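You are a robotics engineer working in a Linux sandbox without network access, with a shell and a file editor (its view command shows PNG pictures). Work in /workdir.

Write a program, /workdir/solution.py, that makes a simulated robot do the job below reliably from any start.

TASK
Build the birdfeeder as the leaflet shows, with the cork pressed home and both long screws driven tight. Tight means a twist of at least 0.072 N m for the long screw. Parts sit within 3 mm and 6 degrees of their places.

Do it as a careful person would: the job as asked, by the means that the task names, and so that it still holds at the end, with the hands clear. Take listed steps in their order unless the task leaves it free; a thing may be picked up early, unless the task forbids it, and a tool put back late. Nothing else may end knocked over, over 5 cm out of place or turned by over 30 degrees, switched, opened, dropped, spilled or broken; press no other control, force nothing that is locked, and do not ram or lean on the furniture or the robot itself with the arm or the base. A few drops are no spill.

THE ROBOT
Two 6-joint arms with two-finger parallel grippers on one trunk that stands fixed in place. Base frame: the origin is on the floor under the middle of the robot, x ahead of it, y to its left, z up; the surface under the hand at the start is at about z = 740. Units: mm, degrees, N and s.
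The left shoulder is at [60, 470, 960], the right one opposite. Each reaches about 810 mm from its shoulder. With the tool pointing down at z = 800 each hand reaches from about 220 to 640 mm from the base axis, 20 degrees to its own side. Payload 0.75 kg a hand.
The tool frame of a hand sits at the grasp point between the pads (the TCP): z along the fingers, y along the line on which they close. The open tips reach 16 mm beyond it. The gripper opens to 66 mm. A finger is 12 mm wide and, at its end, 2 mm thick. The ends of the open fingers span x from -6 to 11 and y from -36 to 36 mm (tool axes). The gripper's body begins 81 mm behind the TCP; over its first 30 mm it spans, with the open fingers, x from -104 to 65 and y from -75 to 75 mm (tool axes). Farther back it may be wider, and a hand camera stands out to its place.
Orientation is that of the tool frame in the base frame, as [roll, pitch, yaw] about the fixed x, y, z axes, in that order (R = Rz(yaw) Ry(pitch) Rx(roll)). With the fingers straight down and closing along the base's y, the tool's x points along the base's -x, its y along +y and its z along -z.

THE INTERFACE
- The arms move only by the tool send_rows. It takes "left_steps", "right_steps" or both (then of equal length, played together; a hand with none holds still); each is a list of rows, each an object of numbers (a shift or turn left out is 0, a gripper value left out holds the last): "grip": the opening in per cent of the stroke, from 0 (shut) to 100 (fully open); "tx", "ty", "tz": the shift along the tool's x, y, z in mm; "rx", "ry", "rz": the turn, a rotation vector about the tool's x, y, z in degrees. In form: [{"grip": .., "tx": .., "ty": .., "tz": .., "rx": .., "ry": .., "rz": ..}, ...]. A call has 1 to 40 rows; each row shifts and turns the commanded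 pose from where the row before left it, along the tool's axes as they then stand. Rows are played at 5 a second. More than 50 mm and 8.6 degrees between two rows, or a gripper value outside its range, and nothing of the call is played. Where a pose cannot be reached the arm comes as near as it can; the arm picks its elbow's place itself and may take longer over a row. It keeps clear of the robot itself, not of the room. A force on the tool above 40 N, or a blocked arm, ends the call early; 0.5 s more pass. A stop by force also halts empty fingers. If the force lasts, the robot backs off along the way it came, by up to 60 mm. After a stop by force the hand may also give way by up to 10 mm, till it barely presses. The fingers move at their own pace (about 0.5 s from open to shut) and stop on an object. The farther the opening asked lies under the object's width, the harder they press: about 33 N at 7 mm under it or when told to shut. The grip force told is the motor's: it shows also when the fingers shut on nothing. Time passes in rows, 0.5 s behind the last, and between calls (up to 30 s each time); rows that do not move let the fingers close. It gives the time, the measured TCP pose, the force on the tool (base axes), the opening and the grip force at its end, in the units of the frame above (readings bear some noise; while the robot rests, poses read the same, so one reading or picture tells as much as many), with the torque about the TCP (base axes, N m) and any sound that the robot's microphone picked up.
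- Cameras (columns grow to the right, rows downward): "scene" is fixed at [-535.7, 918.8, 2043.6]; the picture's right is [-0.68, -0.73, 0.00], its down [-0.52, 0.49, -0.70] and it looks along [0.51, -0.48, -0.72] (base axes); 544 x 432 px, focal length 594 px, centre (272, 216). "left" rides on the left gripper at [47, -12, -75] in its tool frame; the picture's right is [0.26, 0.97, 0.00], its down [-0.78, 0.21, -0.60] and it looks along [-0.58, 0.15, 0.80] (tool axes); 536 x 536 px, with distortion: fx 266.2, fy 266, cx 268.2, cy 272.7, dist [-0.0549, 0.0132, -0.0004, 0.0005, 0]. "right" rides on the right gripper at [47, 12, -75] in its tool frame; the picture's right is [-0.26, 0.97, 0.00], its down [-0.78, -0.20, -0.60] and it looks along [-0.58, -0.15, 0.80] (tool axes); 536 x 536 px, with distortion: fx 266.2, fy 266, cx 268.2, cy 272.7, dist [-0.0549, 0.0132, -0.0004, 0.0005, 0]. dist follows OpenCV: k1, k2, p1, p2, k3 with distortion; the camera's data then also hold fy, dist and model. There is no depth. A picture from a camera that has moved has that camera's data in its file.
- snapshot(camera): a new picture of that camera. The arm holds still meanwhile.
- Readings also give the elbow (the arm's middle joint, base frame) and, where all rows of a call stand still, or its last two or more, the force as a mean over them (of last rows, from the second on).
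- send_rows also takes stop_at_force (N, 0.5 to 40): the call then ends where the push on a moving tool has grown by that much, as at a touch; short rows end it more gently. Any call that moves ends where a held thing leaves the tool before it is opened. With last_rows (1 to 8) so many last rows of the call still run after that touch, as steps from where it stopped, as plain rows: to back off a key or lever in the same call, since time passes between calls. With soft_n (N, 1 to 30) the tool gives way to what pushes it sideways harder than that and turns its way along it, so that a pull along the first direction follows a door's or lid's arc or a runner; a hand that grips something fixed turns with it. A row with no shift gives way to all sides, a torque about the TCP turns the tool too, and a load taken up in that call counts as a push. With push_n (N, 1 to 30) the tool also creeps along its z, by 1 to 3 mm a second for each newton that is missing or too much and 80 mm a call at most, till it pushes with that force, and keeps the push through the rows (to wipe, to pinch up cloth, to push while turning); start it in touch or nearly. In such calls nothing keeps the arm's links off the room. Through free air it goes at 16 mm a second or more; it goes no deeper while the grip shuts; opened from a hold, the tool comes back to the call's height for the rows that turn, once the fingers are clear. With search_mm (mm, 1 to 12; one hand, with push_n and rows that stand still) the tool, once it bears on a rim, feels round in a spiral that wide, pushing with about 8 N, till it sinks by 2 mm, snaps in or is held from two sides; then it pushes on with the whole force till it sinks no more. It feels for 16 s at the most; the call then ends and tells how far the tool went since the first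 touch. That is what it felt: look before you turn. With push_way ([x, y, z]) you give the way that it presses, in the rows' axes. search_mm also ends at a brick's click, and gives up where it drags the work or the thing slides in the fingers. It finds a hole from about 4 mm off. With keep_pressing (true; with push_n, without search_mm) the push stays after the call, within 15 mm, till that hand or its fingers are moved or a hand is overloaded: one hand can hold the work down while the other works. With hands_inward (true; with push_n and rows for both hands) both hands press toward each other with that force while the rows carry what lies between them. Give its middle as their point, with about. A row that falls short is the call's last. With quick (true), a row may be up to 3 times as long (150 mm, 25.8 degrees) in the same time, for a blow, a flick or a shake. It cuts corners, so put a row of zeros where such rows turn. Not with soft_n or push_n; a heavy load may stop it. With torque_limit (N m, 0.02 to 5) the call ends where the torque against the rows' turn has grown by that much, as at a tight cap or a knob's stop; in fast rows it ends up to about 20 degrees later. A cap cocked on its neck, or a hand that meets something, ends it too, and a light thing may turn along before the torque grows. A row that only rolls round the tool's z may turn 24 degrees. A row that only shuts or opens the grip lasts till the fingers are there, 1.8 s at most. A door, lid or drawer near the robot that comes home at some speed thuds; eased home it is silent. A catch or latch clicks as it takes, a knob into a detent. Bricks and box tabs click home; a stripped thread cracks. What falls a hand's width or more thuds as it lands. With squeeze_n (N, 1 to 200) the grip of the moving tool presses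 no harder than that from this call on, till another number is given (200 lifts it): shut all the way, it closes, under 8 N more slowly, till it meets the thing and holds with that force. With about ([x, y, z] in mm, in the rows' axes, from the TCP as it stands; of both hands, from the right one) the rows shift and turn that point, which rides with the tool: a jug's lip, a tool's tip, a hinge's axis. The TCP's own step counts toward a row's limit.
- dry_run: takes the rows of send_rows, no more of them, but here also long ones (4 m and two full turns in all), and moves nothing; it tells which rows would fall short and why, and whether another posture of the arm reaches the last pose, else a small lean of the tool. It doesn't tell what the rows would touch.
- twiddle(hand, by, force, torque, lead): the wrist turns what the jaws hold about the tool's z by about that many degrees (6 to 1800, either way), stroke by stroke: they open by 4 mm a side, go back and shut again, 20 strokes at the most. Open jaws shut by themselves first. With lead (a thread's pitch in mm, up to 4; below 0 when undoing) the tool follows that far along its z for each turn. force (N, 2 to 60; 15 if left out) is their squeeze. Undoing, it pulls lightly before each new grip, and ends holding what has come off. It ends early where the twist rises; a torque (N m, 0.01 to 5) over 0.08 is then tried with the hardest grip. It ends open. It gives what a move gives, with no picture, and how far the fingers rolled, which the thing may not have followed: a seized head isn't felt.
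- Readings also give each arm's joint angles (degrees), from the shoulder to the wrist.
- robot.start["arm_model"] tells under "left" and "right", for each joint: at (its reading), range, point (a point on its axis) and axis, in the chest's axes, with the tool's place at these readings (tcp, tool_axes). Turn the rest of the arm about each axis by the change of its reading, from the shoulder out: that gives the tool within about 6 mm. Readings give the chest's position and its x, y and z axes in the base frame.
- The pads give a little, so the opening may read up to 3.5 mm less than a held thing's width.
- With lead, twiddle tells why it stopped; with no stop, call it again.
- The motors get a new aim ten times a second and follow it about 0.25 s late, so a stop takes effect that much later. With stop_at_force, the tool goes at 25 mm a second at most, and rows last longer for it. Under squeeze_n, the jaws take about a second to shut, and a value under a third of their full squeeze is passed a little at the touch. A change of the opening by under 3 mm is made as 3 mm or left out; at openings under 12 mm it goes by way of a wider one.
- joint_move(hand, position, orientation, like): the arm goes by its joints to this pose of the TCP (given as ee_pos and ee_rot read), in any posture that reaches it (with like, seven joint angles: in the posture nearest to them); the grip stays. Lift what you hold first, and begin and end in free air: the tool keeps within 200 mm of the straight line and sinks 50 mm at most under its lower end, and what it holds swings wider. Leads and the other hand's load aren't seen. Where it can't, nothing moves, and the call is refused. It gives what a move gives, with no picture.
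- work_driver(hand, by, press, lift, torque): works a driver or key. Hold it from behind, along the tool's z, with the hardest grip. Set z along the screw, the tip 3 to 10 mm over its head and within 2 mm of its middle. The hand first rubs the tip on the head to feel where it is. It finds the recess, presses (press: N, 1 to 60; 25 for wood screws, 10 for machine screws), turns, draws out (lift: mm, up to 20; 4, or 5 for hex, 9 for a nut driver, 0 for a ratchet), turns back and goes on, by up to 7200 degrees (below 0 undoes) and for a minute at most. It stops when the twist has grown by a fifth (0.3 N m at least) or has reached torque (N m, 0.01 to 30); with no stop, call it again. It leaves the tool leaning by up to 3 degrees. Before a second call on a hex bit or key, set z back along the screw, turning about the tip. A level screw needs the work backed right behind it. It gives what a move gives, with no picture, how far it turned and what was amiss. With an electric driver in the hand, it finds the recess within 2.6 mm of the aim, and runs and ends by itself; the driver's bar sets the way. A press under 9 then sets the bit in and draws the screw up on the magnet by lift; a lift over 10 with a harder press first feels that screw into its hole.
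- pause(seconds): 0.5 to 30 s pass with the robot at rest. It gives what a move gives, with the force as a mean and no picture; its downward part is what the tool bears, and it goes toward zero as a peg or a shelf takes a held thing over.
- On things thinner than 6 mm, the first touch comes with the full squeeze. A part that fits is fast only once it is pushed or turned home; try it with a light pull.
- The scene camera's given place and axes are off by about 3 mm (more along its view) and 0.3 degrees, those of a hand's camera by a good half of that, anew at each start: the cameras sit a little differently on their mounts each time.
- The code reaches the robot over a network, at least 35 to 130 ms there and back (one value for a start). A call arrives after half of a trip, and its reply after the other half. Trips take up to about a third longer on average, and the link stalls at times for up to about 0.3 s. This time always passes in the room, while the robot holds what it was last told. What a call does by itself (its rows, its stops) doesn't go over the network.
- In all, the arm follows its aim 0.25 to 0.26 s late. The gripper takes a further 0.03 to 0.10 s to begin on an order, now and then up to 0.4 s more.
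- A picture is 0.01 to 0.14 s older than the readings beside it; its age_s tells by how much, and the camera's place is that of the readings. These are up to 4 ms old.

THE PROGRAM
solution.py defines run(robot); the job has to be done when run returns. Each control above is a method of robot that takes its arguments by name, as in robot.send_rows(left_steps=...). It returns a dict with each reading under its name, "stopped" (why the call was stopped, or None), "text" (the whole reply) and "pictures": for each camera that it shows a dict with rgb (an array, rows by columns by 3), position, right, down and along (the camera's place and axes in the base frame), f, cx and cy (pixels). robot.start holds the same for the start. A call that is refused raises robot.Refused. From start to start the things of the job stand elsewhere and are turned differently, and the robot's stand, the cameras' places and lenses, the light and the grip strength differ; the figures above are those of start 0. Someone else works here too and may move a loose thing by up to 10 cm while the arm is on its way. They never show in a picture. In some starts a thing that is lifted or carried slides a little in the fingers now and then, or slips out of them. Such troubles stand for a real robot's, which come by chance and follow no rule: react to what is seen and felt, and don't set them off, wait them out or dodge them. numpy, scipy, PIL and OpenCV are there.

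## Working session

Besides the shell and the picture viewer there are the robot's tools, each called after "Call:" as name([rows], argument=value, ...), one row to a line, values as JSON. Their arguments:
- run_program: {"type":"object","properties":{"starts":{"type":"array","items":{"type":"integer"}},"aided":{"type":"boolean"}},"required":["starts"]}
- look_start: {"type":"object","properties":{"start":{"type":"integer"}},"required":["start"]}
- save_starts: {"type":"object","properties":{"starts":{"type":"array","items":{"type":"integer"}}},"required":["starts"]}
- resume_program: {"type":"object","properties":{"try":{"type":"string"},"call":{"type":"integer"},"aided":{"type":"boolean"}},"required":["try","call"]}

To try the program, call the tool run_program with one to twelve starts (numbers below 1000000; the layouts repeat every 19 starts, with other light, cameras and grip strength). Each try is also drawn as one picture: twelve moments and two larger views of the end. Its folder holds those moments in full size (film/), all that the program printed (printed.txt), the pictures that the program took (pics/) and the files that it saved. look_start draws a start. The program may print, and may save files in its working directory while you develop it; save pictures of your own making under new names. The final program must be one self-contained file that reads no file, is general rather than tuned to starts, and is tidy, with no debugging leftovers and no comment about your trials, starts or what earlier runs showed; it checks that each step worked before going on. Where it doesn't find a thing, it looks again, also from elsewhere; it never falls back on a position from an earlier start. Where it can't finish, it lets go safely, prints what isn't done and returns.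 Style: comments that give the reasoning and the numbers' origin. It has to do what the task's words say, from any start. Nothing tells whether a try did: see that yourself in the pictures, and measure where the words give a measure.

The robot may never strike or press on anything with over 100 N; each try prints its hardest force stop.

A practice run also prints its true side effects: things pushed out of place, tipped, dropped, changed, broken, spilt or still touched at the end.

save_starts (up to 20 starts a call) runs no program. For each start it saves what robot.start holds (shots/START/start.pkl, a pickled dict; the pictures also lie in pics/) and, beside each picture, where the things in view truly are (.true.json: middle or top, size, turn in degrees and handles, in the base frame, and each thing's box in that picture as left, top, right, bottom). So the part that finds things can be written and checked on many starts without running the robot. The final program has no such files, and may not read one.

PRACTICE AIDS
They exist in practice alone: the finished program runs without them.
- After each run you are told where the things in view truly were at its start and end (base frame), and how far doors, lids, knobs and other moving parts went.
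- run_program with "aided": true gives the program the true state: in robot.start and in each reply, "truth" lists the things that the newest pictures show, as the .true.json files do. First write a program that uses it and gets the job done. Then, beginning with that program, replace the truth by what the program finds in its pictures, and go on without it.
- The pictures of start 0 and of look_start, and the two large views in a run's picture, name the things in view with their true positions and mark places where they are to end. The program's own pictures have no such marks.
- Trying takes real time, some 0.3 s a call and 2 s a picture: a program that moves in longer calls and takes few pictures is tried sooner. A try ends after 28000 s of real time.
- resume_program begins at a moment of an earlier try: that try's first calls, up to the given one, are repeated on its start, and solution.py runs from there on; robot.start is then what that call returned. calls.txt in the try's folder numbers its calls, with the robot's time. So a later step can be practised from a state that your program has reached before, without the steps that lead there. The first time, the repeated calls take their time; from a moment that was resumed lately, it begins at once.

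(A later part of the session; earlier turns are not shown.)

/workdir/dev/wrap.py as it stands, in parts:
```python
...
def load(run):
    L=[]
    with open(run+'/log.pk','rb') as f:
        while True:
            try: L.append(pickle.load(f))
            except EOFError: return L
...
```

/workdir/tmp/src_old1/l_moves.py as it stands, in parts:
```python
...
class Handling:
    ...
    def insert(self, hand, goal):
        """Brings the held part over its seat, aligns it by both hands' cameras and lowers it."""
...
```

```bash
cd /workdir && cat src/e_view.py src/g_space.py src/h_bench.py
```

```text
# ----------------------------------------------------------------------------
# Pictures: a thing's pose is measured by laying its shape's edges on the picture's edges.
# ----------------------------------------------------------------------------
def given_pose(picture):
    axes = np.c_[picture['right'], picture['down'], picture['along']]
    return pose(picture['position'], Rotation.from_matrix(axes).as_matrix())


class Lens:
    def __init__(self, picture):
        self.size = np.asarray(picture['rgb']).shape[1::-1]
        self.focal = np.array([picture['f'], picture.get('fy', picture['f'])], float)
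        self.centre = np.array([picture['cx'], picture['cy']], float)
        self.dist = np.array(picture.get('dist', np.zeros(5)), float)

    def project(self, points):
        z = np.maximum(points[:, 2], 1.0)
        x, y = np.clip(points[:, 0] / z, -2, 2), np.clip(points[:, 1] / z, -2, 2)
        k1, k2, p1, p2, k3 = self.dist
        r2 = x * x + y * y
        gain = 1 + r2 * (k1 + r2 * (k2 + r2 * k3))
        return np.stack([x * gain + 2 * p1 * x * y + p2 * (r2 + 2 * x * x),
                         y * gain + 2 * p2 * x * y + p1 * (r2 + 2 * y * y)], 1) * self.focal + self.centre

    def rays(self, pixels):
        matrix = np.array([[self.focal[0], 0, self.centre[0]], [0, self.focal[1], self.centre[1]], [0, 0, 1]])
        return np.c_[cv2.undistortPoints(np.asarray(pixels, float)[:, None], matrix, self.dist)[:, 0], np.ones(len(pixels))]


class Edges:
    """Samples of a shape's edges as a camera sees them from the pose T."""

    def __init__(self, lens, rows, T, step):
        self.rows = rows
        points = apply(T, rows[:, :3])
        self.pixel = lens.project(points)
        flow = np.stack([lens.project(points + 0.01 * T[:3, k]) - self.pixel for k in range(3)], 1) * 100
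        along = np.einsum('nk,nkp->np', rows[:, 3:6], flow)
        self.normal = unit(along) @ np.array([[0., 1], [-1, 0]])
        across = np.einsum('nkp,np->nk', flow, self.normal)
        # Pixels across the edge for each unit of a twist in the shape's axes.
        self.J = np.c_[across, np.cross(rows[:, :3], across)]
        # Samples closer than 4 pixels share their noise.
        self.share = np.minimum(np.linalg.norm(along, axis=1) * step / 4, 1.5)
        self.zoom = np.linalg.norm(across, axis=1)

    def weights(self, trust):
        """A sample scatters by 0.6 pixels; a whole line is off by 0.15 pixels and 0.08 mm besides."""
        weight = trust * self.share / 0.6 ** 2
        line = np.unique(self.rows[:, 12], return_inverse=True)[1]
        return weight / (1 + np.bincount(line, weight)[line] * (0.15 ** 2 + (0.08 * self.zoom) ** 2))


class Viewpoint:
    """A hand's camera at the joint angles q, with the picture's area that its own fingers cover."""

    def __init__(self, arm, q, width):
        self.arm, self.lens, self.q = arm, arm.lens, q
        self.blocked = np.ones(self.lens.size[::-1], np.uint8)
        self.blocked[4:-4, 4:-4] = 0
        for points in arm.fingers(width):
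            # Grown by 1.2 mm for the camera's uncertain place on the hand.
            grown = np.vstack([points + s * 1.2 * axis for s in SIGNS for axis in (EX, EY, EZ)])
            self.cover(self.blocked, apply(inv(arm.camera_on_hand()), grown))

    def cover(self, mask, points):
        """Marks the outline of a convex body, given by points in the camera's frame, with a rim of 2 pixels."""
        outline = cv2.convexHull((points[:, :2] / np.maximum(points[:, 2:], 3)).astype(np.float32))[:, 0]
        outline = np.linspace(outline, np.roll(outline, -1, 0), 5, endpoint=False, axis=1).reshape(-1, 2)
        outline = np.rint(self.lens.project(np.c_[outline, np.ones(len(outline))] * 10)).astype(np.int32)
        cv2.fillPoly(mask, [outline], 1)
        cv2.polylines(mask, [outline], True, 1, 5)

    def pose(self):
        return self.arm.pose(self.q) @ self.arm.camera_on_hand()

    def locate(self):
        T, J = self.arm.locate(self.q)
        T = T @ self.arm.camera_on_hand()
        J[:, self.arm.block.start + 18:self.arm.block.start + 24] += adjoint(T)
        return T, J

    def shows(self, points):
        """Which points, in the camera's frame, fall on the free part of the picture."""
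        u, v = np.clip(np.rint(self.lens.project(points)).astype(int), 0, np.array(self.lens.size) - 1).T
        return (points[:, 2] > 10) & (self.blocked[v, u] == 0)

    def visible(self, shape, T, screens=(), stride=1):
        """The edge samples in sight; screens are other shapes with their poses in the camera's frame."""
        eye = inv(T)[:3, 3]
        rows = shape.edges(eye)[::stride]
        rows = rows[self.shows(apply(T, rows[:, :3]))]
        lifted = rows[:, :3] + 0.4 * unit(eye - rows[:, :3]) + 0.2 * (rows[:, 6:9] + rows[:, 9:12])
        for other, To, margin in [(shape, T, -0.15)] + [(other, To, 0.3) for other, To in screens]:
            if len(rows):
                back = inv(To)
                keep = ~other.hides(back[:3, 3], apply(back @ T, lifted), margin)
                rows, lifted = rows[keep], lifted[keep]
        return rows


class Match:
    """A fitted pose in the camera's frame. weight and pull: the normal equations of the edges alone.
    support: the share of the expected edges that the picture shows there. length: those, in pixels."""

    def __init__(self, T, weight, pull, support, length):
        self.T, self.weight, self.pull, self.support, self.length = T, weight, pull, support, length


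class View(Viewpoint):
    def __init__(self, arm, picture, q, width):
        super().__init__(arm, q, width)
        self.image = cv2.GaussianBlur(np.asarray(picture['rgb'], np.float32), (0, 0), 0.6)
        # Most of a picture is plain, so its median slope is the camera's grain.
        slope = np.linalg.norm(self.image[::4, 2::4] - self.image[::4, :-2:4][:, :self.image[:, 2::4].shape[1]], axis=2) / 2
        self.grain = float(np.median(slope[self.blocked[::4, 2::4] == 0]))

    def colours(self):
        """How well each pixel fits each colour class, from 0 to 1. The log ratios of red to green and of
        green to blue do not depend on the light; the grey of table and wall gives the camera's cast."""
        log = np.log(self.image + 6)
        u, v = log[..., 0] - log[..., 1], log[..., 1] - log[..., 2]
        grey = (np.abs(u - 0.04) < 0.15) & (np.abs(v - 0.09) < 0.15) & (self.image[..., 1] > 50) & (self.blocked == 0)
        u, v = (u - np.median(u[grey]), v - np.median(v[grey])) if grey.sum() > 2000 else (u - 0.04, v - 0.09)

        def ramp(value, none, full):
            return np.clip((value - none) / (full - none), 0, 1)

        return {'wood': ramp(u, 0.22, 0.34) * ramp(v - u, -0.3, -0.1) * ramp(v - u, 0.35, 0.22),
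                'pale': ramp(v, 0.08, 0.2) * ramp(u, 0, 0.08) * ramp(u, 0.4, 0.3) * ramp(v - u, 0.4, 0.25),
                'green': ramp(u, -0.06, -0.16) * ramp(v, 0, 0.1), 'red': ramp(u - v, 0.3, 0.6),
                'grey': ramp(np.hypot(u, v), 0.26, 0.12)}

    def edgels(self):
        """The picture's edge pixels: the row and column of each, its ray, that of the next along its edge, and its clearness."""
        gx, gy = (cv2.Sobel(self.image, cv2.CV_32F, dx, 1 - dx, scale=1 / 8) for dx in (1, 0))
        xx, xy, yy = (gx * gx).sum(2), (gx * gy).sum(2), (gy * gy).sum(2)
        slope, across = np.sqrt(xx + yy), np.arctan2(2 * xy, xx - yy) / 2
        v, u = np.nonzero((slope > 1.5 + 1.5 * self.grain) & (self.blocked == 0))
        cos, sin, here = np.cos(across[v, u]), np.sin(across[v, u]), slope[v, u]
        du, dv = np.rint(cos).astype(int), np.rint(sin).astype(int)
        crest = (here > slope[v - dv, u - du]) & (here >= slope[v + dv, u + du])
        strength = here[crest] - 1 - 1.2 * self.grain
        return ((v[crest], u[crest]), self.lens.rays(np.c_[u, v][crest]), self.lens.rays(np.c_[u - sin, v + cos][crest]),
                strength / (strength + 6))

    def slopes(self, edges, reach):
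        """The colour's slope across each sample, from -reach to reach pixels in half pixels."""
        steps = np.arange(-reach - 0.5, reach + 0.6, 0.5)
        along = edges.normal @ np.array([[0., 1], [-1, 0]])
        profile = 0
        for side in (-1.2, 0, 1.2):
            at = ((edges.pixel + side * along)[:, None] + steps[:, None] * edges.normal[:, None]).astype(np.float32)
            profile = profile + cv2.remap(self.image, at, None, cv2.INTER_CUBIC, borderMode=cv2.BORDER_REPLICATE) / 3
        return np.linalg.norm(profile[:, 2:] - profile[:, :-2], axis=2)

    def peaks(self, edges, reach):
        """The places of the slope's peaks across each sample, and how clearly each is an edge (0 to 1)."""
        slope = self.slopes(edges, reach + 0.5)
        before, here, after = slope[:, :-2], slope[:, 1:-1], slope[:, 2:]
        strength = np.where((here > before) & (here >= after), np.maximum(here - 1 - 1.2 * self.grain, 0), 0)
        offset = 0.25 * (before - after) / np.minimum(before - 2 * here + after, -1e-6)
        return np.arange(-reach, reach + 0.1, 0.5) + np.clip(offset, -0.25, 0.25), strength / (strength + 6)

    def nearest(self, edges, tolerance):
        offset, clear = self.peaks(edges, int(2 * tolerance + 1))
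        trust = clear / (1 + (offset / tolerance) ** 2) ** 2
        best = np.arange(len(trust)), trust.argmax(1)
        return offset[best], trust[best]

    def refine(self, shape, T, rows, expected, prior, tolerances):
        """Gauss-Newton steps; the prior holds what the edges leave free."""
        for tolerance in tolerances:
            edges = Edges(self.lens, rows, T, shape.step)
            offset, trust = self.nearest(edges, tolerance)
            weight = edges.weights(trust) * min(1, 0.8 / tolerance) ** 2
            H, pull = edges.J.T @ (weight[:, None] * edges.J), edges.J.T @ (weight * offset)
            step = np.linalg.solve(H + prior, pull - prior @ to_twist(inv(expected) @ T))
            T = T @ from_twist(step)
        shown = trust @ edges.share
        return Match(T, H, pull - H @ step, shown / max(edges.share.sum(), 1e-6), 4 * shown)

    def match(self, shape, expected, doubt, screens=(), guess=None, search=8.0):
        """The best fit near the expected pose, whose covariance is doubt. Parallel edges make many wrong
        fits, so poses are drawn at random around the best so far, up to some `search` pixels, till that
        brings nothing better: once where the doubt spans two pixels, four times where it spans eight."""
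        T = expected if guess is None else guess
        prior = np.linalg.inv(doubt + np.diag(spread(0.05, 0.02) ** 2))
        random = np.random.default_rng(0)
        best, idle, patience = -np.inf, 0, 1
        while idle < patience:
            rows = self.visible(shape, T, screens)
            if len(rows) < 8:
                return None
            few = rows[::1 + len(rows) // 250]
            edges = Edges(self.lens, few, T, shape.step * len(rows) / len(few))
            moves = edges.J.T @ edges.J / len(few)
            scatter = np.linalg.inv(prior / 4 + moves / search ** 2)
            wide = math.sqrt(np.trace(moves @ scatter))
            starts = [T] + (self.draw(edges, T, scatter, moves, wide, random) if wide > 1.5 else [])
            fits = [self.refine(shape, start, few, expected, prior, (2, 1.3, 0.8)) for start in starts]
            errors = [to_twist(inv(expected) @ fit.T) for fit in fits]
            # One standard deviation against the prior counts as much as a pixel and a half of edge.
            merit = [fit.length * len(rows) / len(few) - 1.5 * e @ prior @ e for fit, e in zip(fits, errors)]
            idle = 0 if max(merit) > best + 0.03 * abs(max(merit)) + 1 else idle + 1
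            best, T, patience = max(best, *merit), fits[int(np.argmax(merit))].T, min(int(wide / 4), 4)
        rows = self.visible(shape, T, screens)
        return self.refine(shape, T, rows, expected, prior, (1, 0.7, 0.7)) if len(rows) >= 8 else None

    def draw(self, edges, T, scatter, moves, wide, random):
        """Up to four distinct poses that lay the samples on edges, each draw narrower than the one before."""
        reach = int(2 * wide + 3)
        clear = self.peaks(edges, reach)[1].astype(np.float32)
        twists = random.standard_normal((2000, 6)) @ np.linalg.cholesky(scatter).T * random.uniform(0.2, 1, (2000, 1))
        for blur, count in ((max(wide / 8, 1), 16), (max(wide / 16, 0.8), 10), (0.7, 4)):
            table = cv2.GaussianBlur(cv2.dilate(clear, np.ones((1, 1 + 2 * int(2 * blur)))), (0, 1), 2 * blur)
            place = np.clip(np.rint(2 * (twists @ edges.J.T + reach)).astype(int), 0, table.shape[1] - 1)
            twists, best = twists[np.argsort(-(table[np.arange(len(table)), place] @ edges.share))], []
            while len(best) < count and len(twists):
                best.append(twists[0])
                twists = twists[(((twists - best[-1]) @ moves) * (twists - best[-1])).sum(1) > (1.5 * blur) ** 2]
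            narrow = np.linalg.cholesky(np.linalg.inv(np.linalg.inv(scatter) + moves / blur ** 2))
            twists = np.repeat(best, 100, 0) + random.standard_normal((100 * len(best), 6)) @ narrow.T * 0.7
        return [T @ from_twist(twist) for twist in best]


# ----------------------------------------------------------------------------
# Room to move.
# ----------------------------------------------------------------------------
LINK = 42.0      # an arm's half thickness
BERTH = 22.0     # kept on journeys: the tool trails its aim and cuts corners by some 10 mm


class Space:
    """What one hand has to keep clear of: the table, the stand, solids as (shape, pose), and the other
    arm in some postures. A load is a (shape, pose in the hand)."""

    def __init__(self, hand, solids, other=None, postures=(), furniture=True):
        self.hand, self.solids, self.furniture = hand, list(solids), furniture
        self.bones = np.vstack([other.bones(q) for q in postures]) if postures else np.zeros((0, 3))
        for q in postures:
            self.solids += [(shape, other.pose(q) @ T) for shape, T in [(other.gripper(OPENING), np.eye(4))] + other.load()]
        self.middles = np.array([apply(T, shape.middle) for shape, T in self.solids]).reshape(-1, 3)
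        self.radii = np.array([shape.radius for shape, _ in self.solids])

    def gaps(self, q, width, load=(), enough=BERTH):
        """The room to each obstacle, up to enough."""
        hand = self.hand
        T, gripper, bones = hand.pose(q), hand.gripper(width), hand.bones(q)
        if self.furniture:
            # The robot keeps its commanded pose off the stand by itself, and then stops short.
            yield gap(STAND, np.eye(4), gripper, hand.aim_for(q), enough + 3) - 3
        for shape, at in [(gripper, T)] + [(shape, T @ held) for shape, held in load]:
            if self.furniture:
                yield apply(at, shape.corners)[:, 2].min() - TABLE
                yield gap(STAND, np.eye(4), shape, at, enough + 2) - 2
            for k in np.flatnonzero(np.linalg.norm(self.middles - apply(at, shape.middle), axis=1)
                                    < self.radii + shape.radius + enough):
                yield gap(shape, at, *self.solids[k], enough)
            if len(self.bones):
                yield shape.distance(apply(inv(at), self.bones)).min() - LINK
        apart = np.linalg.norm(self.middles[:, None] - bones, axis=2).min(1, initial=np.inf)
        for k in np.flatnonzero(apart < self.radii + LINK + enough):
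            shape, at = self.solids[k]
            yield shape.distance(apply(inv(at), bones)).min() - LINK
        yield np.linalg.norm(self.bones[:, None] - bones, axis=2).min(initial=np.inf) - 2 * LINK

    def room(self, q, width, load=(), enough=BERTH):
        return min(enough, *self.gaps(q, width, load, enough))

    def crowding(self, q, width, load=(), least=0.5):
        """A cost for every obstacle within 12 mm; infinite where one is closer than `least`."""
        cost = 0.0
        for room in self.gaps(q, width, load, 12.0):
            if room < least:
                return math.inf
            cost += (max(12 - room, 0) / 8) ** 3
        return cost

    def raised(self, q, by):
        """The joints with the tool shifted, and drawn toward the shoulder where it is then out of reach."""
        T = shifted(self.hand.links(q)[0], by)
        wrist = T[:3, 3] - WRIST * T[:3, 2] - self.hand.shoulder
        beyond = np.linalg.norm(wrist[:2]) - math.sqrt(max((REACH - 10) ** 2 - wrist[2] ** 2, 0))
        q_up = self.hand.solve(shifted(T, -max(beyond, 0) * unit(wrist * (1, 1, 0))), strict=False)
        return np.clip(q + wrap(q_up - q), LOWEST + 5, HIGHEST - 5)

    def route(self, start, goal, width, load=(), tries=60):
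        """Joint waypoints by way of a point over either end, with the corners cut: as low as gives the full
        berth, which grows from what there is at the ends. Then by points drawn at random; None if all fail."""
        ends = [self.room(q, width, load) - 1.5 for q in (start, goal)]
        random = np.random.default_rng(0)
        rises = [(a * EZ, b * EZ) for a, b in ((0, 0), (40, 40), (90, 40), (40, 90), (100, 100), (170, 40), (40, 170),
                                               (170, 170), (250, 100), (100, 250), (260, 260))]
        rises += [random.uniform((-1, -1, 0.3), (1, 1, 1.6), (2, 3)) * random.uniform(30, 200, (2, 1)) for _ in range(tries)]
        for first, second in rises:
            corners = np.array([start, self.raised(start, first), self.raised(goal, second), goal])
            path = np.vstack([np.linspace(a, b, 1 + int(np.abs(b - a).max() / 2), endpoint=False)
                              for a, b in zip(corners, corners[1:])] + [goal])
            for _ in range(8):
                path[1:-1] = (path[:-2] + path[1:-1] + path[2:]) / 3
            poses = [self.hand.links(q)[0] for q in path]
            length = np.r_[0, np.cumsum([size_of(inv(a) @ b) for a, b in zip(poses, poses[1:])])]
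            need = np.minimum(BERTH - 0.1, np.minimum(ends[0] + np.maximum(length - 20, 0) / 6,
                                                      ends[1] + np.maximum(length[-1] - length - 20, 0) / 6))
            if all(room >= need[k] for k in random.permutation(len(path)) for room in self.gaps(path[k], width, load)):
                return path[1:]
        return None


# ----------------------------------------------------------------------------
# The bench: both hands and all things found so far.
# ----------------------------------------------------------------------------
# Till the table has been searched, everything up to the height of a standing driver counts as taken,
# and so does the far side, where the leaflet leans.
UNSEEN = [(Shape([box(150, 900, -700, 700, TABLE, TABLE + 230, False)], step=50), np.eye(4)),
          (Shape([box(650, 900, -700, 700, TABLE, TABLE + 270, False)], step=50), np.eye(4))]


class Bench:
    heard = ''

    def __init__(self, robot):
        self.robot, self.belief, self.things, self.unseen = robot, Belief(), [], UNSEEN
        self.left, self.right = self.hands = Hand(self, 'left'), Hand(self, 'right')

    def call(self, control, **arguments):
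        try:
            reply = getattr(self.robot, control)(**arguments)
        except self.robot.Refused as refusal:
            raise Trouble(f'{control} was refused: {refusal}') from None
        self.heard += reply.get('heard') or ''
        if reply.get('heard'): note('heard', reply['heard'])  # DEV
        for hand in self.hands:
            if hand.name + '_ee_pos' in reply:
                hand.moved_to(hand.solve(hand.reading(reply), strict=False))
                hand.width = reply[hand.name + '_grip_width']
        return reply

    def other(self, hand):
        return self.right if hand is self.left else self.left

    def of(self, kind):
        return [thing for thing in self.things if thing.kind is kind]

    def solids(self, without=()):
        """The things that are in no hand, but for those named and what rests in them."""
        return self.unseen + [(thing.shape, thing.pose()) for thing in self.things
                              if not thing.missing() and not {*thing.carriers()} & {*without, *self.hands}]

    def space(self, hand, without=(), postures=None):
        """The other arm counts where it stands, unless other postures, or none, are given."""
        other = self.other(hand)
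        return Space(hand, self.solids(without), other, [other.q] if postures is None else postures)

    def make_way(self, hand, postures):
        """Parks the other arm if it is near any of the postures."""
        other = self.other(hand)
        space = Space(hand, [], other, [other.q], furniture=False)
        if any(space.room(q, OPENING, hand.load(), 30) < 30 for q in postures if q is not None):
            self.park(other)

    def travel(self, hand, goal, width=None):
        """Takes the hand to the joint angles; the other arm makes way if it has to."""
        if goal is None:
            raise Trouble(f'the {hand.name} arm cannot reach')
        widest = max(hand.width, width or 0)
        path = self.space(hand).route(hand.q, goal, widest, hand.load())
        if path is None and self.park(self.other(hand)):
            path = self.space(hand).route(hand.q, goal, widest, hand.load())
        if path is None:
            raise Trouble(f'no free way for the {hand.name} arm')
        hand.follow(path, FAST if hand.held is None else 0.75 * FAST, width)

    def visit(self, hand, postures):
        """Takes the empty hand to the first of the postures that has a free way; tells whether one had."""
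        for q in postures:
            if q is hand.q:
                return True
            path = self.space(hand).route(hand.q, q, OPENING, tries=10)
            if path is not None:
                hand.follow(path, FAST, OPENING)
                return True
        return False

    def park(self, hand):
        """Takes the hand to its own side, high up; tells whether it had to move."""
        goal = hand.joints_for(pose((290, 470 * hand.side, 1070), facing(0)))
        if np.abs(goal - hand.q).max() < 5:
            return False
        path = self.space(hand).route(hand.q, goal, hand.width, hand.load())
        if path is None:
            raise Trouble(f'no free way for the {hand.name} arm')
        hand.follow(path, FAST)
        return True

    def snap(self, hand):
        picture = self.call('snapshot', camera=hand.name)['pictures'][hand.name]
        hand.moved_to(hand.solve(given_pose(picture) @ inv(hand.mount), strict=False))
        return View(hand, picture, hand.q, hand.width)

    def add(self, kind, T, deviations, parent=None):
        self.things.append(Thing(self.belief, kind, T, deviations, parent))
        return self.things[-1]

    def screens(self, point, thing=None):
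        """What may hide the thing from a viewpoint: the other things and the other gripper, in the camera's frame."""
        other, back = self.other(point.arm), inv(point.pose())
        solids = [(t.shape, t.pose()) for t in self.things if t is not thing and not t.missing()] + [(other.gripper(), other.pose())]
        return [(shape, back @ T) for shape, T in solids]

    def match(self, view, thing, guess=None):
        """The thing's fit in the view; None if it does not show there."""
        expected, doubt = self.belief.relative(view, thing)[0], self.belief.doubt(view, thing)
        match = view.match(thing.shape, expected, doubt, self.screens(view, thing), guess, 8 if guess is None else 12)
        return match if match and match.support >= thing.kind.least and match.length >= 30 else None

    def absorb(self, views, thing, guess=None):
        """Learns from each view in turn; tells how many pixels of edge then fit in all."""
        matches = []
        for view in views:
            matches.append(self.match(view, thing, guess))
            if matches[-1]:
                self.belief.learn(view, thing, matches[-1].T, matches[-1].weight, matches[-1].pull)
        matches[:-1] = [match and self.match(view, thing) for view, match in zip(views, matches[:-1])]
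        return sum(match.length for match in matches if match)

    def measure(self, views, thing, upset=None):
        """Learns from the views; tells whether they show the thing. upset: the covariance of a disturbance
        that it may have had, which is believed only if it brings clearly more edges to fit."""
        before = self.belief.state()
        was = [self.belief.relative(view, thing)[0] for view in views]  # DEV
        length = self.absorb(views, thing)
        needed, best = 1.12 * length + 15 if thing.seat is None else 1.2 * length + 40, self.belief.state()
        steady = length  # DEV
        for first in range(0 if upset is None else len(views)):
            self.belief.restore(before)
            self.belief.loosen(thing.block, upset)
            moved = self.absorb(views[first:] + views[:first], thing)
            if moved > needed:
                length, needed, best = moved, moved, self.belief.state()
        self.belief.restore(best)
        note('  see', ''.join(view.arm.name[0] for view in views), thing.kind.name, 'MOVED %d >' % steady if steady != length else '', int(length), tw(inv(was[0]) @ self.belief.relative(views[0], thing)[0]))  # DEV
        for k, view in enumerate(views): record(len(views) - 1 - k, thing.kind.name, was[k], self.belief.relative(view, thing)[0])  # DEV
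        return length > 0
```

```bash
cd /workdir && cat dev/harness.py dev/ov.py dev/pics.py dev/wrap.py dev/lib.py; ls runs/017_start20 runs/017_start20/film | head -50; tail -5 runs/017_start20/notes.txt
```

```text
"dev only: runs the job with logging and checkpoints; tmp/resume.txt names a checkpoint to go on from"
import sys, os, pickle, time, traceback, json
sys.path.insert(0,'/workdir/dev')
import sol, wrap as W
import numpy as np
def consts():
    C={}
    for n,v in vars(sol).items():
        if isinstance(v,sol.Kind): C[n]=v; C[n+'.shape']=v.shape
    return C
class Pk(pickle.Pickler):
    def __init__(s,f,robot): super().__init__(f); s.ids={id(v):n for n,v in consts().items()}; s.ids[id(robot)]='robot'
    def persistent_id(s,o): return s.ids.get(id(o))
class Un(pickle.Unpickler):
    def __init__(s,f,robot): super().__init__(f); s.C=dict(consts(),robot=robot)
    def persistent_load(s,n): return s.C[n]
def save(job,what):
    r=job.bench.robot; sol.note('=====',what); views=job.survey.views; job.survey.views=[]
    shapes=[h.shapes for h in job.bench.hands]
    for h in job.bench.hands: h.shapes={}
    with open(f'ck{r.n}.pk','wb') as f: Pk(f,r).dump(job)
    for h,s in zip(job.bench.hands,shapes): h.shapes=s
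    job.survey.views=views
    stop=cfg().get('stop')
    if stop and stop in what: raise Stop
class Stop(BaseException): pass
def cfg():
    try: return json.load(open('/workdir/tmp/cfg.json'))
    except Exception: return {}
def restore(path,robot):
    with open(path,'rb') as f: return Un(f,robot).load()
def run(robot,main=None):
    robot=W.Log(robot); sol.CLOCK[0]=robot; sol.NOTEF[0]=open('notes.txt','w'); sol.CHECK[0]=save; sol.FITF[0]=open('fits.pk','wb'); t0=time.time(); c0=time.process_time()
    ck=cfg().get('resume')
    if ck and robot.start['t']>0:
        job=restore('/workdir/runs/'+ck,robot); robot.n=int(ck.split('ck')[-1][:-3])
    else: job=sol.Job(robot)
    try: (main or (lambda j: j.run() if hasattr(j,'run') else j.build()))(job)
    except Stop: print('stopped by cfg')
    except Exception: print(traceback.format_exc()[-900:])
    print('calls',robot.n,'sim %.0f real %.0f cpu %.0f'%(robot.last['t'],time.time()-t0,time.process_time()-c0))
"python dev/ov.py RUN n1,n2 [zoom] [names] -> tmp/a.png: fitted edges over the pictures, cropped to the last thing fitted"
exec(open('/workdir/dev/sv.py').read())
run=glob.glob('/workdir/runs/'+sys.argv[1]+'*')[0]; L=load(run); F=[]
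with open(run+'/fits.pk','rb') as f:
    while True:
        try: F.append(pickle.load(f))
        except EOFError: break
first=int(open(run+'/notes.txt').readline().split()[0]) if L[0][2]['t']>0 else 0
K={k.name:k for k in globals().values() if isinstance(k,Kind)}
size=int(sys.argv[3]) if len(sys.argv)>3 else 700
both=len(sys.argv)>4
from fake import Fake
b=Bench(Fake(globals(),0)); ims=[]
for n in map(int,sys.argv[2].split(',')):
    (nm,p),=unpack(L[n-first][2])['pictures'].items(); h=getattr(b,nm); h.lens=Lens(p)
    v=View(h,p,h.q,66); v.blocked[:]=0
    fits=[(K[k].shape,T if T is not None else E) for m,k,E,T in F if m==n]
    px=v.lens.project(apply(fits[-1][1],fits[-1][0].corners)) if fits else np.array([[0,0],[536,536.]])
    c=(px.min(0)+px.max(0))/2; r=min(max(np.ptp(px,axis=0).max()/2+25,60),268); c=np.clip(c,r,536-r); sc=size/(2*r)
    M=np.array([[-sc,0,size/2+sc*c[0]],[0,-sc,size/2+sc*c[1]]])
    raw=cv2.warpAffine(np.asarray(p['rgb'])[:,:,::-1],M,(size,size),flags=cv2.INTER_CUBIC)
    g=np.percentile(raw,97); raw=(np.clip(raw/max(g,60),0,1)**.7*255).astype(np.uint8); im=raw.copy()
    for i,(sh,T) in enumerate(fits):
        rows=v.visible(sh,T,[f for j,f in enumerate(fits) if j!=i])
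        for u,w in v.lens.project(apply(T,rows[:,:3]))@M[:,:2].T+M[:,2]:
            cv2.circle(im,(int(round(u)),int(round(w))),1,[(0,255,255),(255,255,0),(0,255,0),(255,0,255)][(len(fits)-1-i)%4],-1)
    cv2.putText(im,f'{n} {nm}',(3,16),0,.6,(0,255,255)); ims+=[raw,im] if both else [im]
sheet(ims,min(len(ims),max(1,1500//size)),'/workdir/tmp/a.png')
exec(open('/workdir/dev/lib.py').read())
sys.path.insert(0,'/workdir/dev')
from wrap import *
run=glob.glob('/workdir/runs/'+sys.argv[1]+'*')[0]; L=load(run)
idx=[i for i,l in enumerate(L) if l[0]=='snapshot']
if len(sys.argv)>2:
    if ':' in sys.argv[2]:
        a,b=map(int,sys.argv[2].split(':')); idx=[i for i in idx if a<=i<=b]
    else: idx=list(map(int,sys.argv[2].split(',')))
sz=int(sys.argv[3]) if len(sys.argv)>3 else 300
ims=[]
for i in idx:
    (n,p),=unpack(L[i][2])['pictures'].items()
    im=cv2.resize(p['rgb'][::-1,::-1,::-1],(sz,sz),interpolation=cv2.INTER_AREA if sz<536 else cv2.INTER_CUBIC); cv2.putText(im,f'{i} {n}',(3,14),0,.5,(0,255,255)); ims.append(im)
sheet(ims,min(len(ims),max(1,1500//sz)),'/workdir/tmp/a.png')
"dev only: logs every call; pictures as png"
import pickle, time, cv2, numpy as np
def _pack(r):
    r=dict(r)
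    if r.get('pictures'):
        r['pictures']={c:dict(p,rgb=cv2.imencode('.png',np.asarray(p['rgb']),[cv2.IMWRITE_PNG_COMPRESSION,1])[1].tobytes()) for c,p in r['pictures'].items()}
    return r
def unpack(r):
    r=dict(r)
    if r.get('pictures'):
        r['pictures']={c:dict(p,rgb=cv2.imdecode(np.frombuffer(p['rgb'],np.uint8),1)) for c,p in r['pictures'].items()}
    return r
class Log:
    def __init__(s,robot):
        s.robot=robot; s.Refused=robot.Refused; s.start=robot.start; s.f=open('log.pk','wb'); s.n=0; s.last=robot.start; s.real=0; s.t0=time.time()
        pickle.dump(('start',{},_pack(robot.start)),s.f)
    def __getattr__(s,n):
        def f(**k):
            t=time.time(); s.n+=1
            try: r=getattr(s.robot,n)(**k)
            except s.Refused as e:
                pickle.dump((n,k,{'refused':str(e)}),s.f); s.f.flush(); raise
            s.real+=time.time()-t
            pickle.dump((n,k,_pack(r)),s.f); s.f.flush()
            if 'left_ee_pos' in r: s.last=r
            return r
        return f
def load(run):
    L=[]
    with open(run+'/log.pk','rb') as f:
        while True:
            try: L.append(pickle.load(f))
            except EOFError: return L
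class Replay:
    class Refused(Exception): pass
    class End(BaseException): pass
    def __init__(s,run,until=None): s.L=load(run); s.start=unpack(s.L[0][2]); s.n=0; s.until=until or len(s.L)-1; s.last=s.start
    def __getattr__(s,n):
        def f(**k):
            if s.n>=s.until or s.L[s.n+1][0]!=n: raise s.End(f'{s.n} wanted {n}')
            s.n+=1; r=s.L[s.n][2]
            if 'refused' in r: raise s.Refused(r['refused'])
            if 'left_ee_pos' in r: s.last=r
            return unpack(r)
        return f
import os
os.environ.setdefault('OMP_NUM_THREADS','1'); os.environ.setdefault('OPENBLAS_NUM_THREADS','1')
import glob, pickle, time, sys
for _f in sorted(glob.glob('/workdir/src/*.py')):
    exec(compile(open(_f).read(), _f, 'exec'))
np.set_printoptions(precision=2, suppress=True, linewidth=170)
cv2.setNumThreads(1)
def overlay(view, items, scale=2, rot=True, label=''):
    "items: (shape, T in camera frame, screens, colour)"
    im=np.clip(view.image,0,255).astype(np.uint8)[:,:,::-1]
    im=cv2.resize(im,None,fx=scale,fy=scale,interpolation=cv2.INTER_CUBIC)
    for shape,T,screens,col in items:
        rows=view.visible(shape,T,screens)
        if len(rows):
            for u,v in (view.lens.project(apply(T,rows[:,:3]))+.5)*scale-.5:
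                im[min(int(round(v)),im.shape[0]-1),min(int(round(u)),im.shape[1]-1)]=col
    if rot: im=im[::-1,::-1].copy()
    cv2.putText(im,label,(3,14),0,0.5,(0,255,255),1)
    return im
def sheet(ims,cols,out):
    ims=list(ims)
    H=max(i.shape[0] for i in ims);W=max(i.shape[1] for i in ims)
    ims=[cv2.copyMakeBorder(i,0,H-i.shape[0],0,W-i.shape[1],0) for i in ims]
    while len(ims)%cols: ims.append(ims[0]*0)
    cv2.imwrite(out,np.vstack([np.hstack(ims[i:i+cols]) for i in range(0,len(ims),cols)]))
def tw(T):
    t=to_twist(T); return np.r_[t[:3],t[3:]/DEG]
def sds(P):
    t=np.sqrt(np.diag(P)); return np.r_[t[:3],t[3:]/DEG]
def scatter(sets,label='',W=300,H=240):
    im=np.full((H,W,3),255,np.uint8); X=np.concatenate([s[0] for s in sets]); Y=np.concatenate([s[1] for s in sets])
    x0,x1,y0,y1=X.min(),X.max()+1e-6,Y.min(),Y.max()+1e-6
    for x,y,c in sets:
        for a,b in zip(x,y): cv2.circle(im,(int(5+(a-x0)/(x1-x0)*(W-10)),int(H-5-(b-y0)/(y1-y0)*(H-25))),2,c,-1)
    cv2.putText(im,'%s x%.2f..%.2f y%.2f..%.2f'%(label,x0,x1,y0,y1),(2,12),0,.4,(0,0,0)); cv2.rectangle(im,(0,0),(W-1,H-1),(150,150,150)); return im

NOTEF=[None]; CLOCK=[None]
def note(*a):
    c=CLOCK[0]
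    line=('%3d %4.0f '%(c.n,c.last['t']) if c else '')+' '.join(np.array2string(x,precision=1 if np.abs(x).max()>20 else 2,separator=' ').replace('  ',' ') if isinstance(x,np.ndarray) else '%.2f'%x if isinstance(x,float) else str(x) for x in a)
    if NOTEF[0]: NOTEF[0].write(line+'\n'); NOTEF[0].flush()
    else: print(line)
DOWN_T=pose(axes=DOWN)
CHECK=[None]
def checkpoint(job,what):
    if CHECK[0]: CHECK[0](job,what)
FITF=[None]
def record(back,*a):
    if FITF[0]: pickle.dump((CLOCK[0].n-back,)+a,FITF[0]); FITF[0].flush()
runs/017_start20:
calls.txt
ck203.pk
ck233.pk
ck265.pk
ck293.pk
ck322.pk
ck345.pk
ck359.pk
ck373.pk
ck388.pk
film
film.png
fits.pk
log.pk
notes.txt
pics
printed.txt
solution.py

runs/017_start20/film:
00_528s.png
01_556s.png
02_589s.png
03_621s.png
04_658s.png
05_694s.png
06_774s.png
07_814s.png
08_860s.png
09_905s.png
10_954s.png
11_967s.png
408  966   see lr base  1362 [-0.09 -0.07 0.13 0.  0.01 0.01]
408  966   see lr gable  493 [ 0.63 -0.66 -0.06 0.12 0.18 0.22]
408  966   see lr gable  552 [ 0.  0.04 0.08 -0.03 0.02 -0.01]
408  966   see lr pane MOVED 396 > 608 [-3.99 -1.6 -4.69 0.08 5.85 -0.27]
408  966 seated? pane [ 4.37 1.93 11.96] [-4.05 -1.53 -4.66 0.12 5.88 -0.27]
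```

```bash
cd /workdir && sed -n 1,140p runs/017_start20/notes.txt | grep -n 'gable\|pane\|go\|seated' | sed -n 1,110p; python dev/ov.py 017 222,223,232,233,254,255 480
```

```text
1:203  528 ===== the pane
2:203  528 plan pane left cost 0.14 grasp [0. 0. 0.] goal [304.4 34.7 778.4] 90.33 0
3:206  544   see l pane rack  967 [ 0.92 -4.2  0.49 0.  -0.02 -0.06]
4:206  544   see l pane  367 [ 0.  -0.01 0.01 0.05 0.  -0. ]
5:208  548   see l pane rack  610 [-0.35 -0.48 0.06 0.07 0.02 0.01]
6:208  548   see l pane  419 [-0.02 -0.19 0.01 -0.16 -0.  0.01]
9:210  552 grip pane 1.90 [-0.24 0.54 0.34 0.2 -0.01 -0.01]
10:212  556   see l pane  318 [-0.27 -0.47 -0.06 -0.53 0.03 0.11]
13:217  572   see lr gable  102 [-0.4 -0.2  0.01 -0.02 0.19 0.05]
14:217  572   see lr gable  325 [ 0.24 0.01 0.02 0.01 -0.2 -0.04]
15:217  572   see lr pane  417 [-0.32 0.08 0.23 0.12 -0.17 -0.07]
18:220  578   see lr gable  56 [-0.07 -0.03 0.01 -0.01 0.04 0.01]
19:220  578   see lr gable MOVED 190 > 346 [ 0.21 -0.05 -0.02 0.  -0.18 -0.13]
20:220  578   see lr pane  445 [-0.  0.04 0.04 0.04 0.01 0. ]
25:224  589   see lr gable MOVED 0 > 47 [ 0.01 -0.06 -0.02 0.06 -2.27 -0.01]
26:224  589   see lr gable MOVED 0 > 144 [ 0.04 -0.09 0.2  0.13 -2.34 -0.14]
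27:224  589   see lr pane  541 [ 0.06 -0.02 0.06 -0.02 -0.01 -0.02]
29:225  593   go 37.66 [-0.04 -0.42 0.11 -0.07 -0.03 -0.42]
30:226  596   go 18.83 [ 0.31 -0.2  0.36 -0.01 -0.07 -0.06]
31:227  598   go 0.00 [ 1.36 -0.24 1.37 0.04 -0.29 -0.13]
33:233  605   see lr gable  364 [ 0.68 0.4  0.29 -0.04 -3.06 -0.03]
34:233  605   see lr gable MOVED 0 > 190 [ 0.02 -0.19 0.44 0.1 -6.51 -0. ]
35:233  605   see lr pane  630 [ 0.09 0.85 0.68 0.02 0.06 -0.21]
36:233  605 seated? pane [0.08 1.08 0.75] [ 0.16 0.82 0.68 0.04 0.02 -0.21]
37:233  605 ===== the pane
38:233  605 plan pane left cost 0.34 grasp [ -0.  -0. -180.] goal [376.3 35.3 778.4] -89.66 0
39:236  618   see l pane rack  1444 [ 0.12 -0.22 0.53 -0.09 -0.02 0.01]
40:236  618   see l pane  413 [-0.04 -0.16 -0.01 0.01 0.  0.04]
41:238  621   see l pane rack  1072 [ 0.08 -0.17 0.09 -0.02 -0.01 -0.02]
42:238  621   see l pane  442 [ 0.  -0.12 0.01 -0.03 0.  0.02]
47:242  629 grip pane 1.90 [-1.04 1.01 -1.46 -0.07 0.04 0.07]
48:244  633   see l pane  358 [ 0.34 0.03 -0.02 -0.01 -0.17 0.2 ]
51:249  653   see lr gable  236 [-0.01 0.02 0.08 0.03 -0.03 0.07]
52:249  653   see lr gable  511 [ 0.1  0.51 0.33 -0.03 0.13 0.12]
53:249  653   see lr pane  493 [ 0.81 0.07 -0.12 0.08 0.08 -0.05]
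56:252  658   see lr gable  237 [ 0.  0.03 0.08 0.02 -0.02 0.06]
57:252  658   see lr gable  608 [ 0.01 0.03 0.04 -0.02 -0.  0.05]
58:252  658   see lr pane  507 [0.  0.02 0.05 0.03 0.03 0.01]
63:256  669   see lr gable  199 [-0.01 -0.  0.05 0.01 -0.  0.05]
64:256  669   see lr gable  486 [-0.01 -0.02 -0.04 0.01 -0.02 0.03]
65:256  669   see lr pane  598 [ 0.02 0.02 0.07 0.01 -0.  0. ]
67:257  672   go 39.11 [-2.39 -0.19 -0.8 -0.14 0.3 -0.09]
68:258  675   go 19.55 [-1.59 -0.3 -1.52 -0.21 0.23 0.09]
69:259  678   go 0.00 [-1.3  0.13 1.44 0.04 0.05 -0.16]
71:265  684   see lr gable MOVED 0 > 562 [ 0.11 -0.26 0.53 0.1 -3.63 -0.27]
72:265  684   see lr gable  497 [-0.04 -0.06 -0.05 0.01 0.  0.02]
73:265  684   see lr pane MOVED 411 > 572 [-2.88 -2.8 -4.88 -1.11 5.8  0.15]
74:265  684 seated? pane [ 3.25 2.92 12.13] [-2.96 -2.76 -4.87 -1.09 5.84 0.15]
75:265  684 ===== the pane
76:265  684 plan pane left cost 0.48 grasp [ -0.  -0. -180.] goal [376.3 35.3 778.4] -89.68 0
78:267  688   see l pane  414 [ 0.01 -0.02 0.01 0.01 -0.01 -0.02]
80:269  691   see l pane MOVED 465 > 640 [-1.44 1.69 -0.2  1.41 0.41 -0.07]
84:272  698 grip pane 1.90 [-1.7  0.12 0.08 -0.14 -0.24 0.09]
85:274  702   see l pane  307 [ 0.02 0.3 -0.62 0.34 0.45 -0.05]
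88:277  704   see lr gable  266 [-0.01 -0.02 0.06 -0.01 -0.03 0.03]
89:277  704   see lr gable  498 [ 0.02 0.05 -0.08 0.01 0.02 0.02]
90:277  704   see lr pane  503 [ 1.07 -0.01 0.41 -0.08 -0.16 0.06]
93:280  709   see lr gable  275 [ 0.  0.02 0.03 0.01 -0.01 0.02]
94:280  709   see lr gable  594 [ 0.01 -0.04 -0.12 -0.01 0.01 0.02]
95:280  709   see lr pane  510 [ 0.01 -0.02 -0.06 -0.02 -0.  0.02]
100:284  720   see lr gable  266 [-0.  0.04 0.02 0.01 0.01 -0.02]
101:284  720   see lr gable  469 [-0.02 -0.02 -0.08 0.01 -0.  0.01]
102:284  720   see lr pane  590 [-0.02 -0.01 0.11 -0.03 -0.02 0.02]
104:285  724   go 38.94 [ 1.03 1.44 0.29 0.11 -0.05 -0.14]
105:286  727   go 19.47 [ 0.32 0.5  0.57 -0.06 -0.03 -0.06]
106:287  730   go 0.00 [-0.03 1.25 1.99 0.29 -0.1 -0.2 ]
108:293  736   see lr gable  557 [ 0.06 -0.09 -0.04 0.  -0.  -0.01]
109:293  736   see lr gable  516 [ 0.02 0.01 -0.04 -0.01 0.01 0. ]
110:293  736   see lr pane MOVED 458 > 755 [-3.98 -0.62 -4.98 0.45 6.6 -0.06]
111:293  736 seated? pane [ 4.46 0.67 13.21] [-4.05 -0.58 -4.96 0.48 6.65 -0.06]
112:293  736 ===== the pane
113:293  736 plan pane left cost 0.46 grasp [ -0.  -0. -180.] goal [376.2 35.3 778.4] -89.62 0
115:295  740   see l pane  421 [-0.03 -0.01 -0.  0.  -0.01 -0.02]
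117:297  743   see l pane  465 [-0.03 0.1 -0.02 -0.02 0.  -0.01]
121:300  750 grip pane 1.90 [-0.71 0.16 -0.03 0.13 0.15 0.18]
122:302  753   see l pane  299 [ 0.24 0.33 -0.1  0.29 -0.12 0.11]
125:305  756   see lr gable  278 [-0.  0.01 0.  0.01 -0.  0. ]
126:305  756   see lr gable  547 [ 0.03 0.04 -0.15 -0.01 0.01 0. ]
127:305  756   see lr pane  495 [ 0.49 -0.05 -0.54 0.  0.09 -0.05]
130:308  760   see lr gable  283 [-0.  0.01 0.  0.  -0.  0. ]
131:308  760   see lr gable  631 [-0.01 0.02 -0.02 -0.02 -0.  0. ]
132:308  760   see lr pane  531 [ 0.06 -0.01 0.03 -0.01 0.02 0.01]
137:313  774   see lr gable  269 [-0.01 0.02 0.  0.01 0.01 -0.01]
138:313  774   see lr gable  500 [-0.06 -0.01 0.01 -0.  -0.01 0.01]
139:313  774   see lr pane  615 [-0.  -0.01 0.09 -0.02 -0.  0.02]Traceback (most recent call last):
  File "/workdir/dev/ov.py", line 15, in <module>
    (nm,p),=unpack(L[n-first][2])['pictures'].items(); h=getattr(b,nm); h.lens=Lens(p)
    ^^^^^^^
ValueError: not enough values to unpack (expected 1, got 0)
```

View /workdir/tmp/a.png

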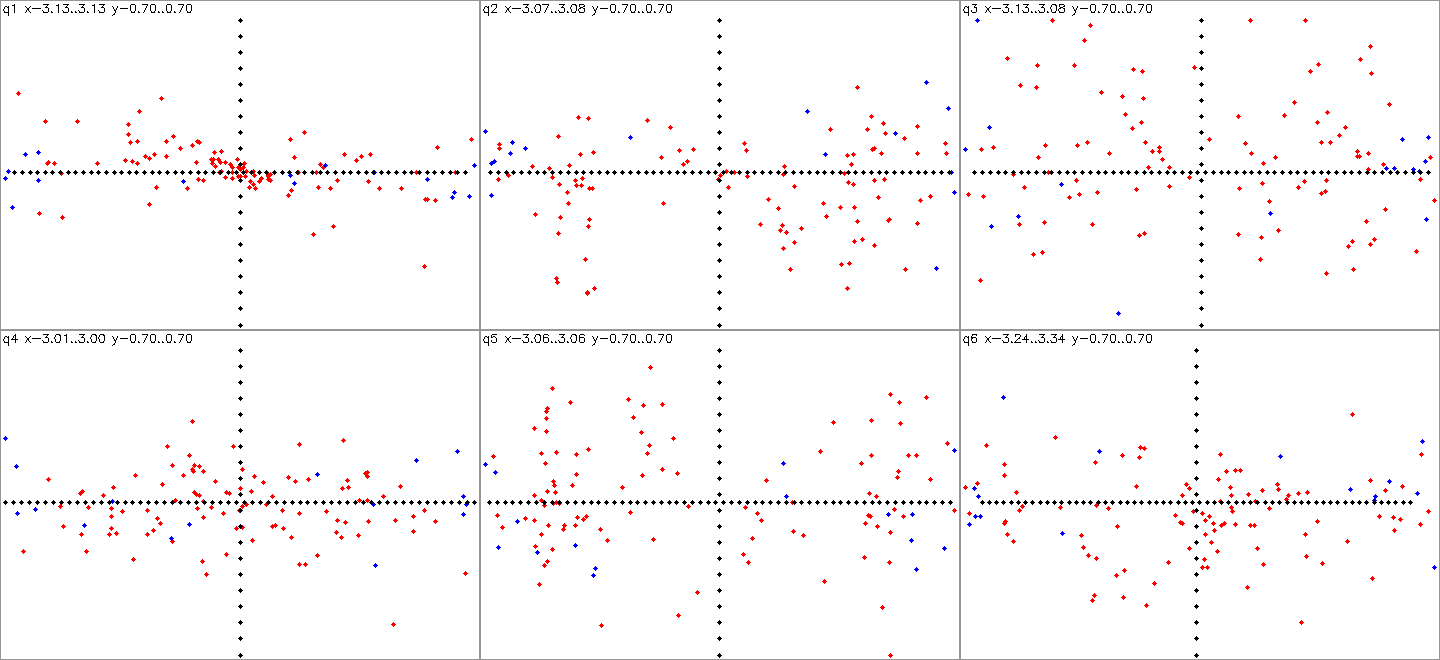

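```bash
cd /workdir && python - <<'E'
import sys; sys.path.insert(0,'dev')
from wrap import *
L=load('runs/017_start20')
print([(i+203,l[0][:4]) for i,l in enumerate(L[:64])])
E
python dev/ov.py 017 219,220,223,224,232,233 480
```

```text
[(203, 'star'), (204, 'send'), (205, 'send'), (206, 'snap'), (207, 'send'), (208, 'snap'), (209, 'send'), (210, 'send'), (211, 'send'), (212, 'snap'), (213, 'send'), (214, 'send'), (215, 'send'), (216, 'snap'), (217, 'snap'), (218, 'send'), (219, 'snap'), (220, 'snap'), (221, 'send'), (222, 'send'), (223, 'snap'), (224, 'snap'), (225, 'send'), (226, 'send'), (227, 'send'), (228, 'send'), (229, 'send'), (230, 'send'), (231, 'send'), (232, 'snap'), (233, 'snap'), (234, 'send'), (235, 'send'), (236, 'snap'), (237, 'send'), (238, 'snap'), (239, 'send'), (240, 'send'), (241, 'send'), (242, 'send'), (243, 'send'), (244, 'snap'), (245, 'send'), (246, 'send'), (247, 'send'), (248, 'snap'), (249, 'snap'), (250, 'send'), (251, 'snap'), (252, 'snap'), (253, 'send'), (254, 'send'), (255, 'snap'), (256, 'snap'), (257, 'send'), (258, 'send'), (259, 'send'), (260, 'send'), (261, 'send'), (262, 'send'), (263, 'send'), (264, 'snap'), (265, 'snap'), (266, 'send')]
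```

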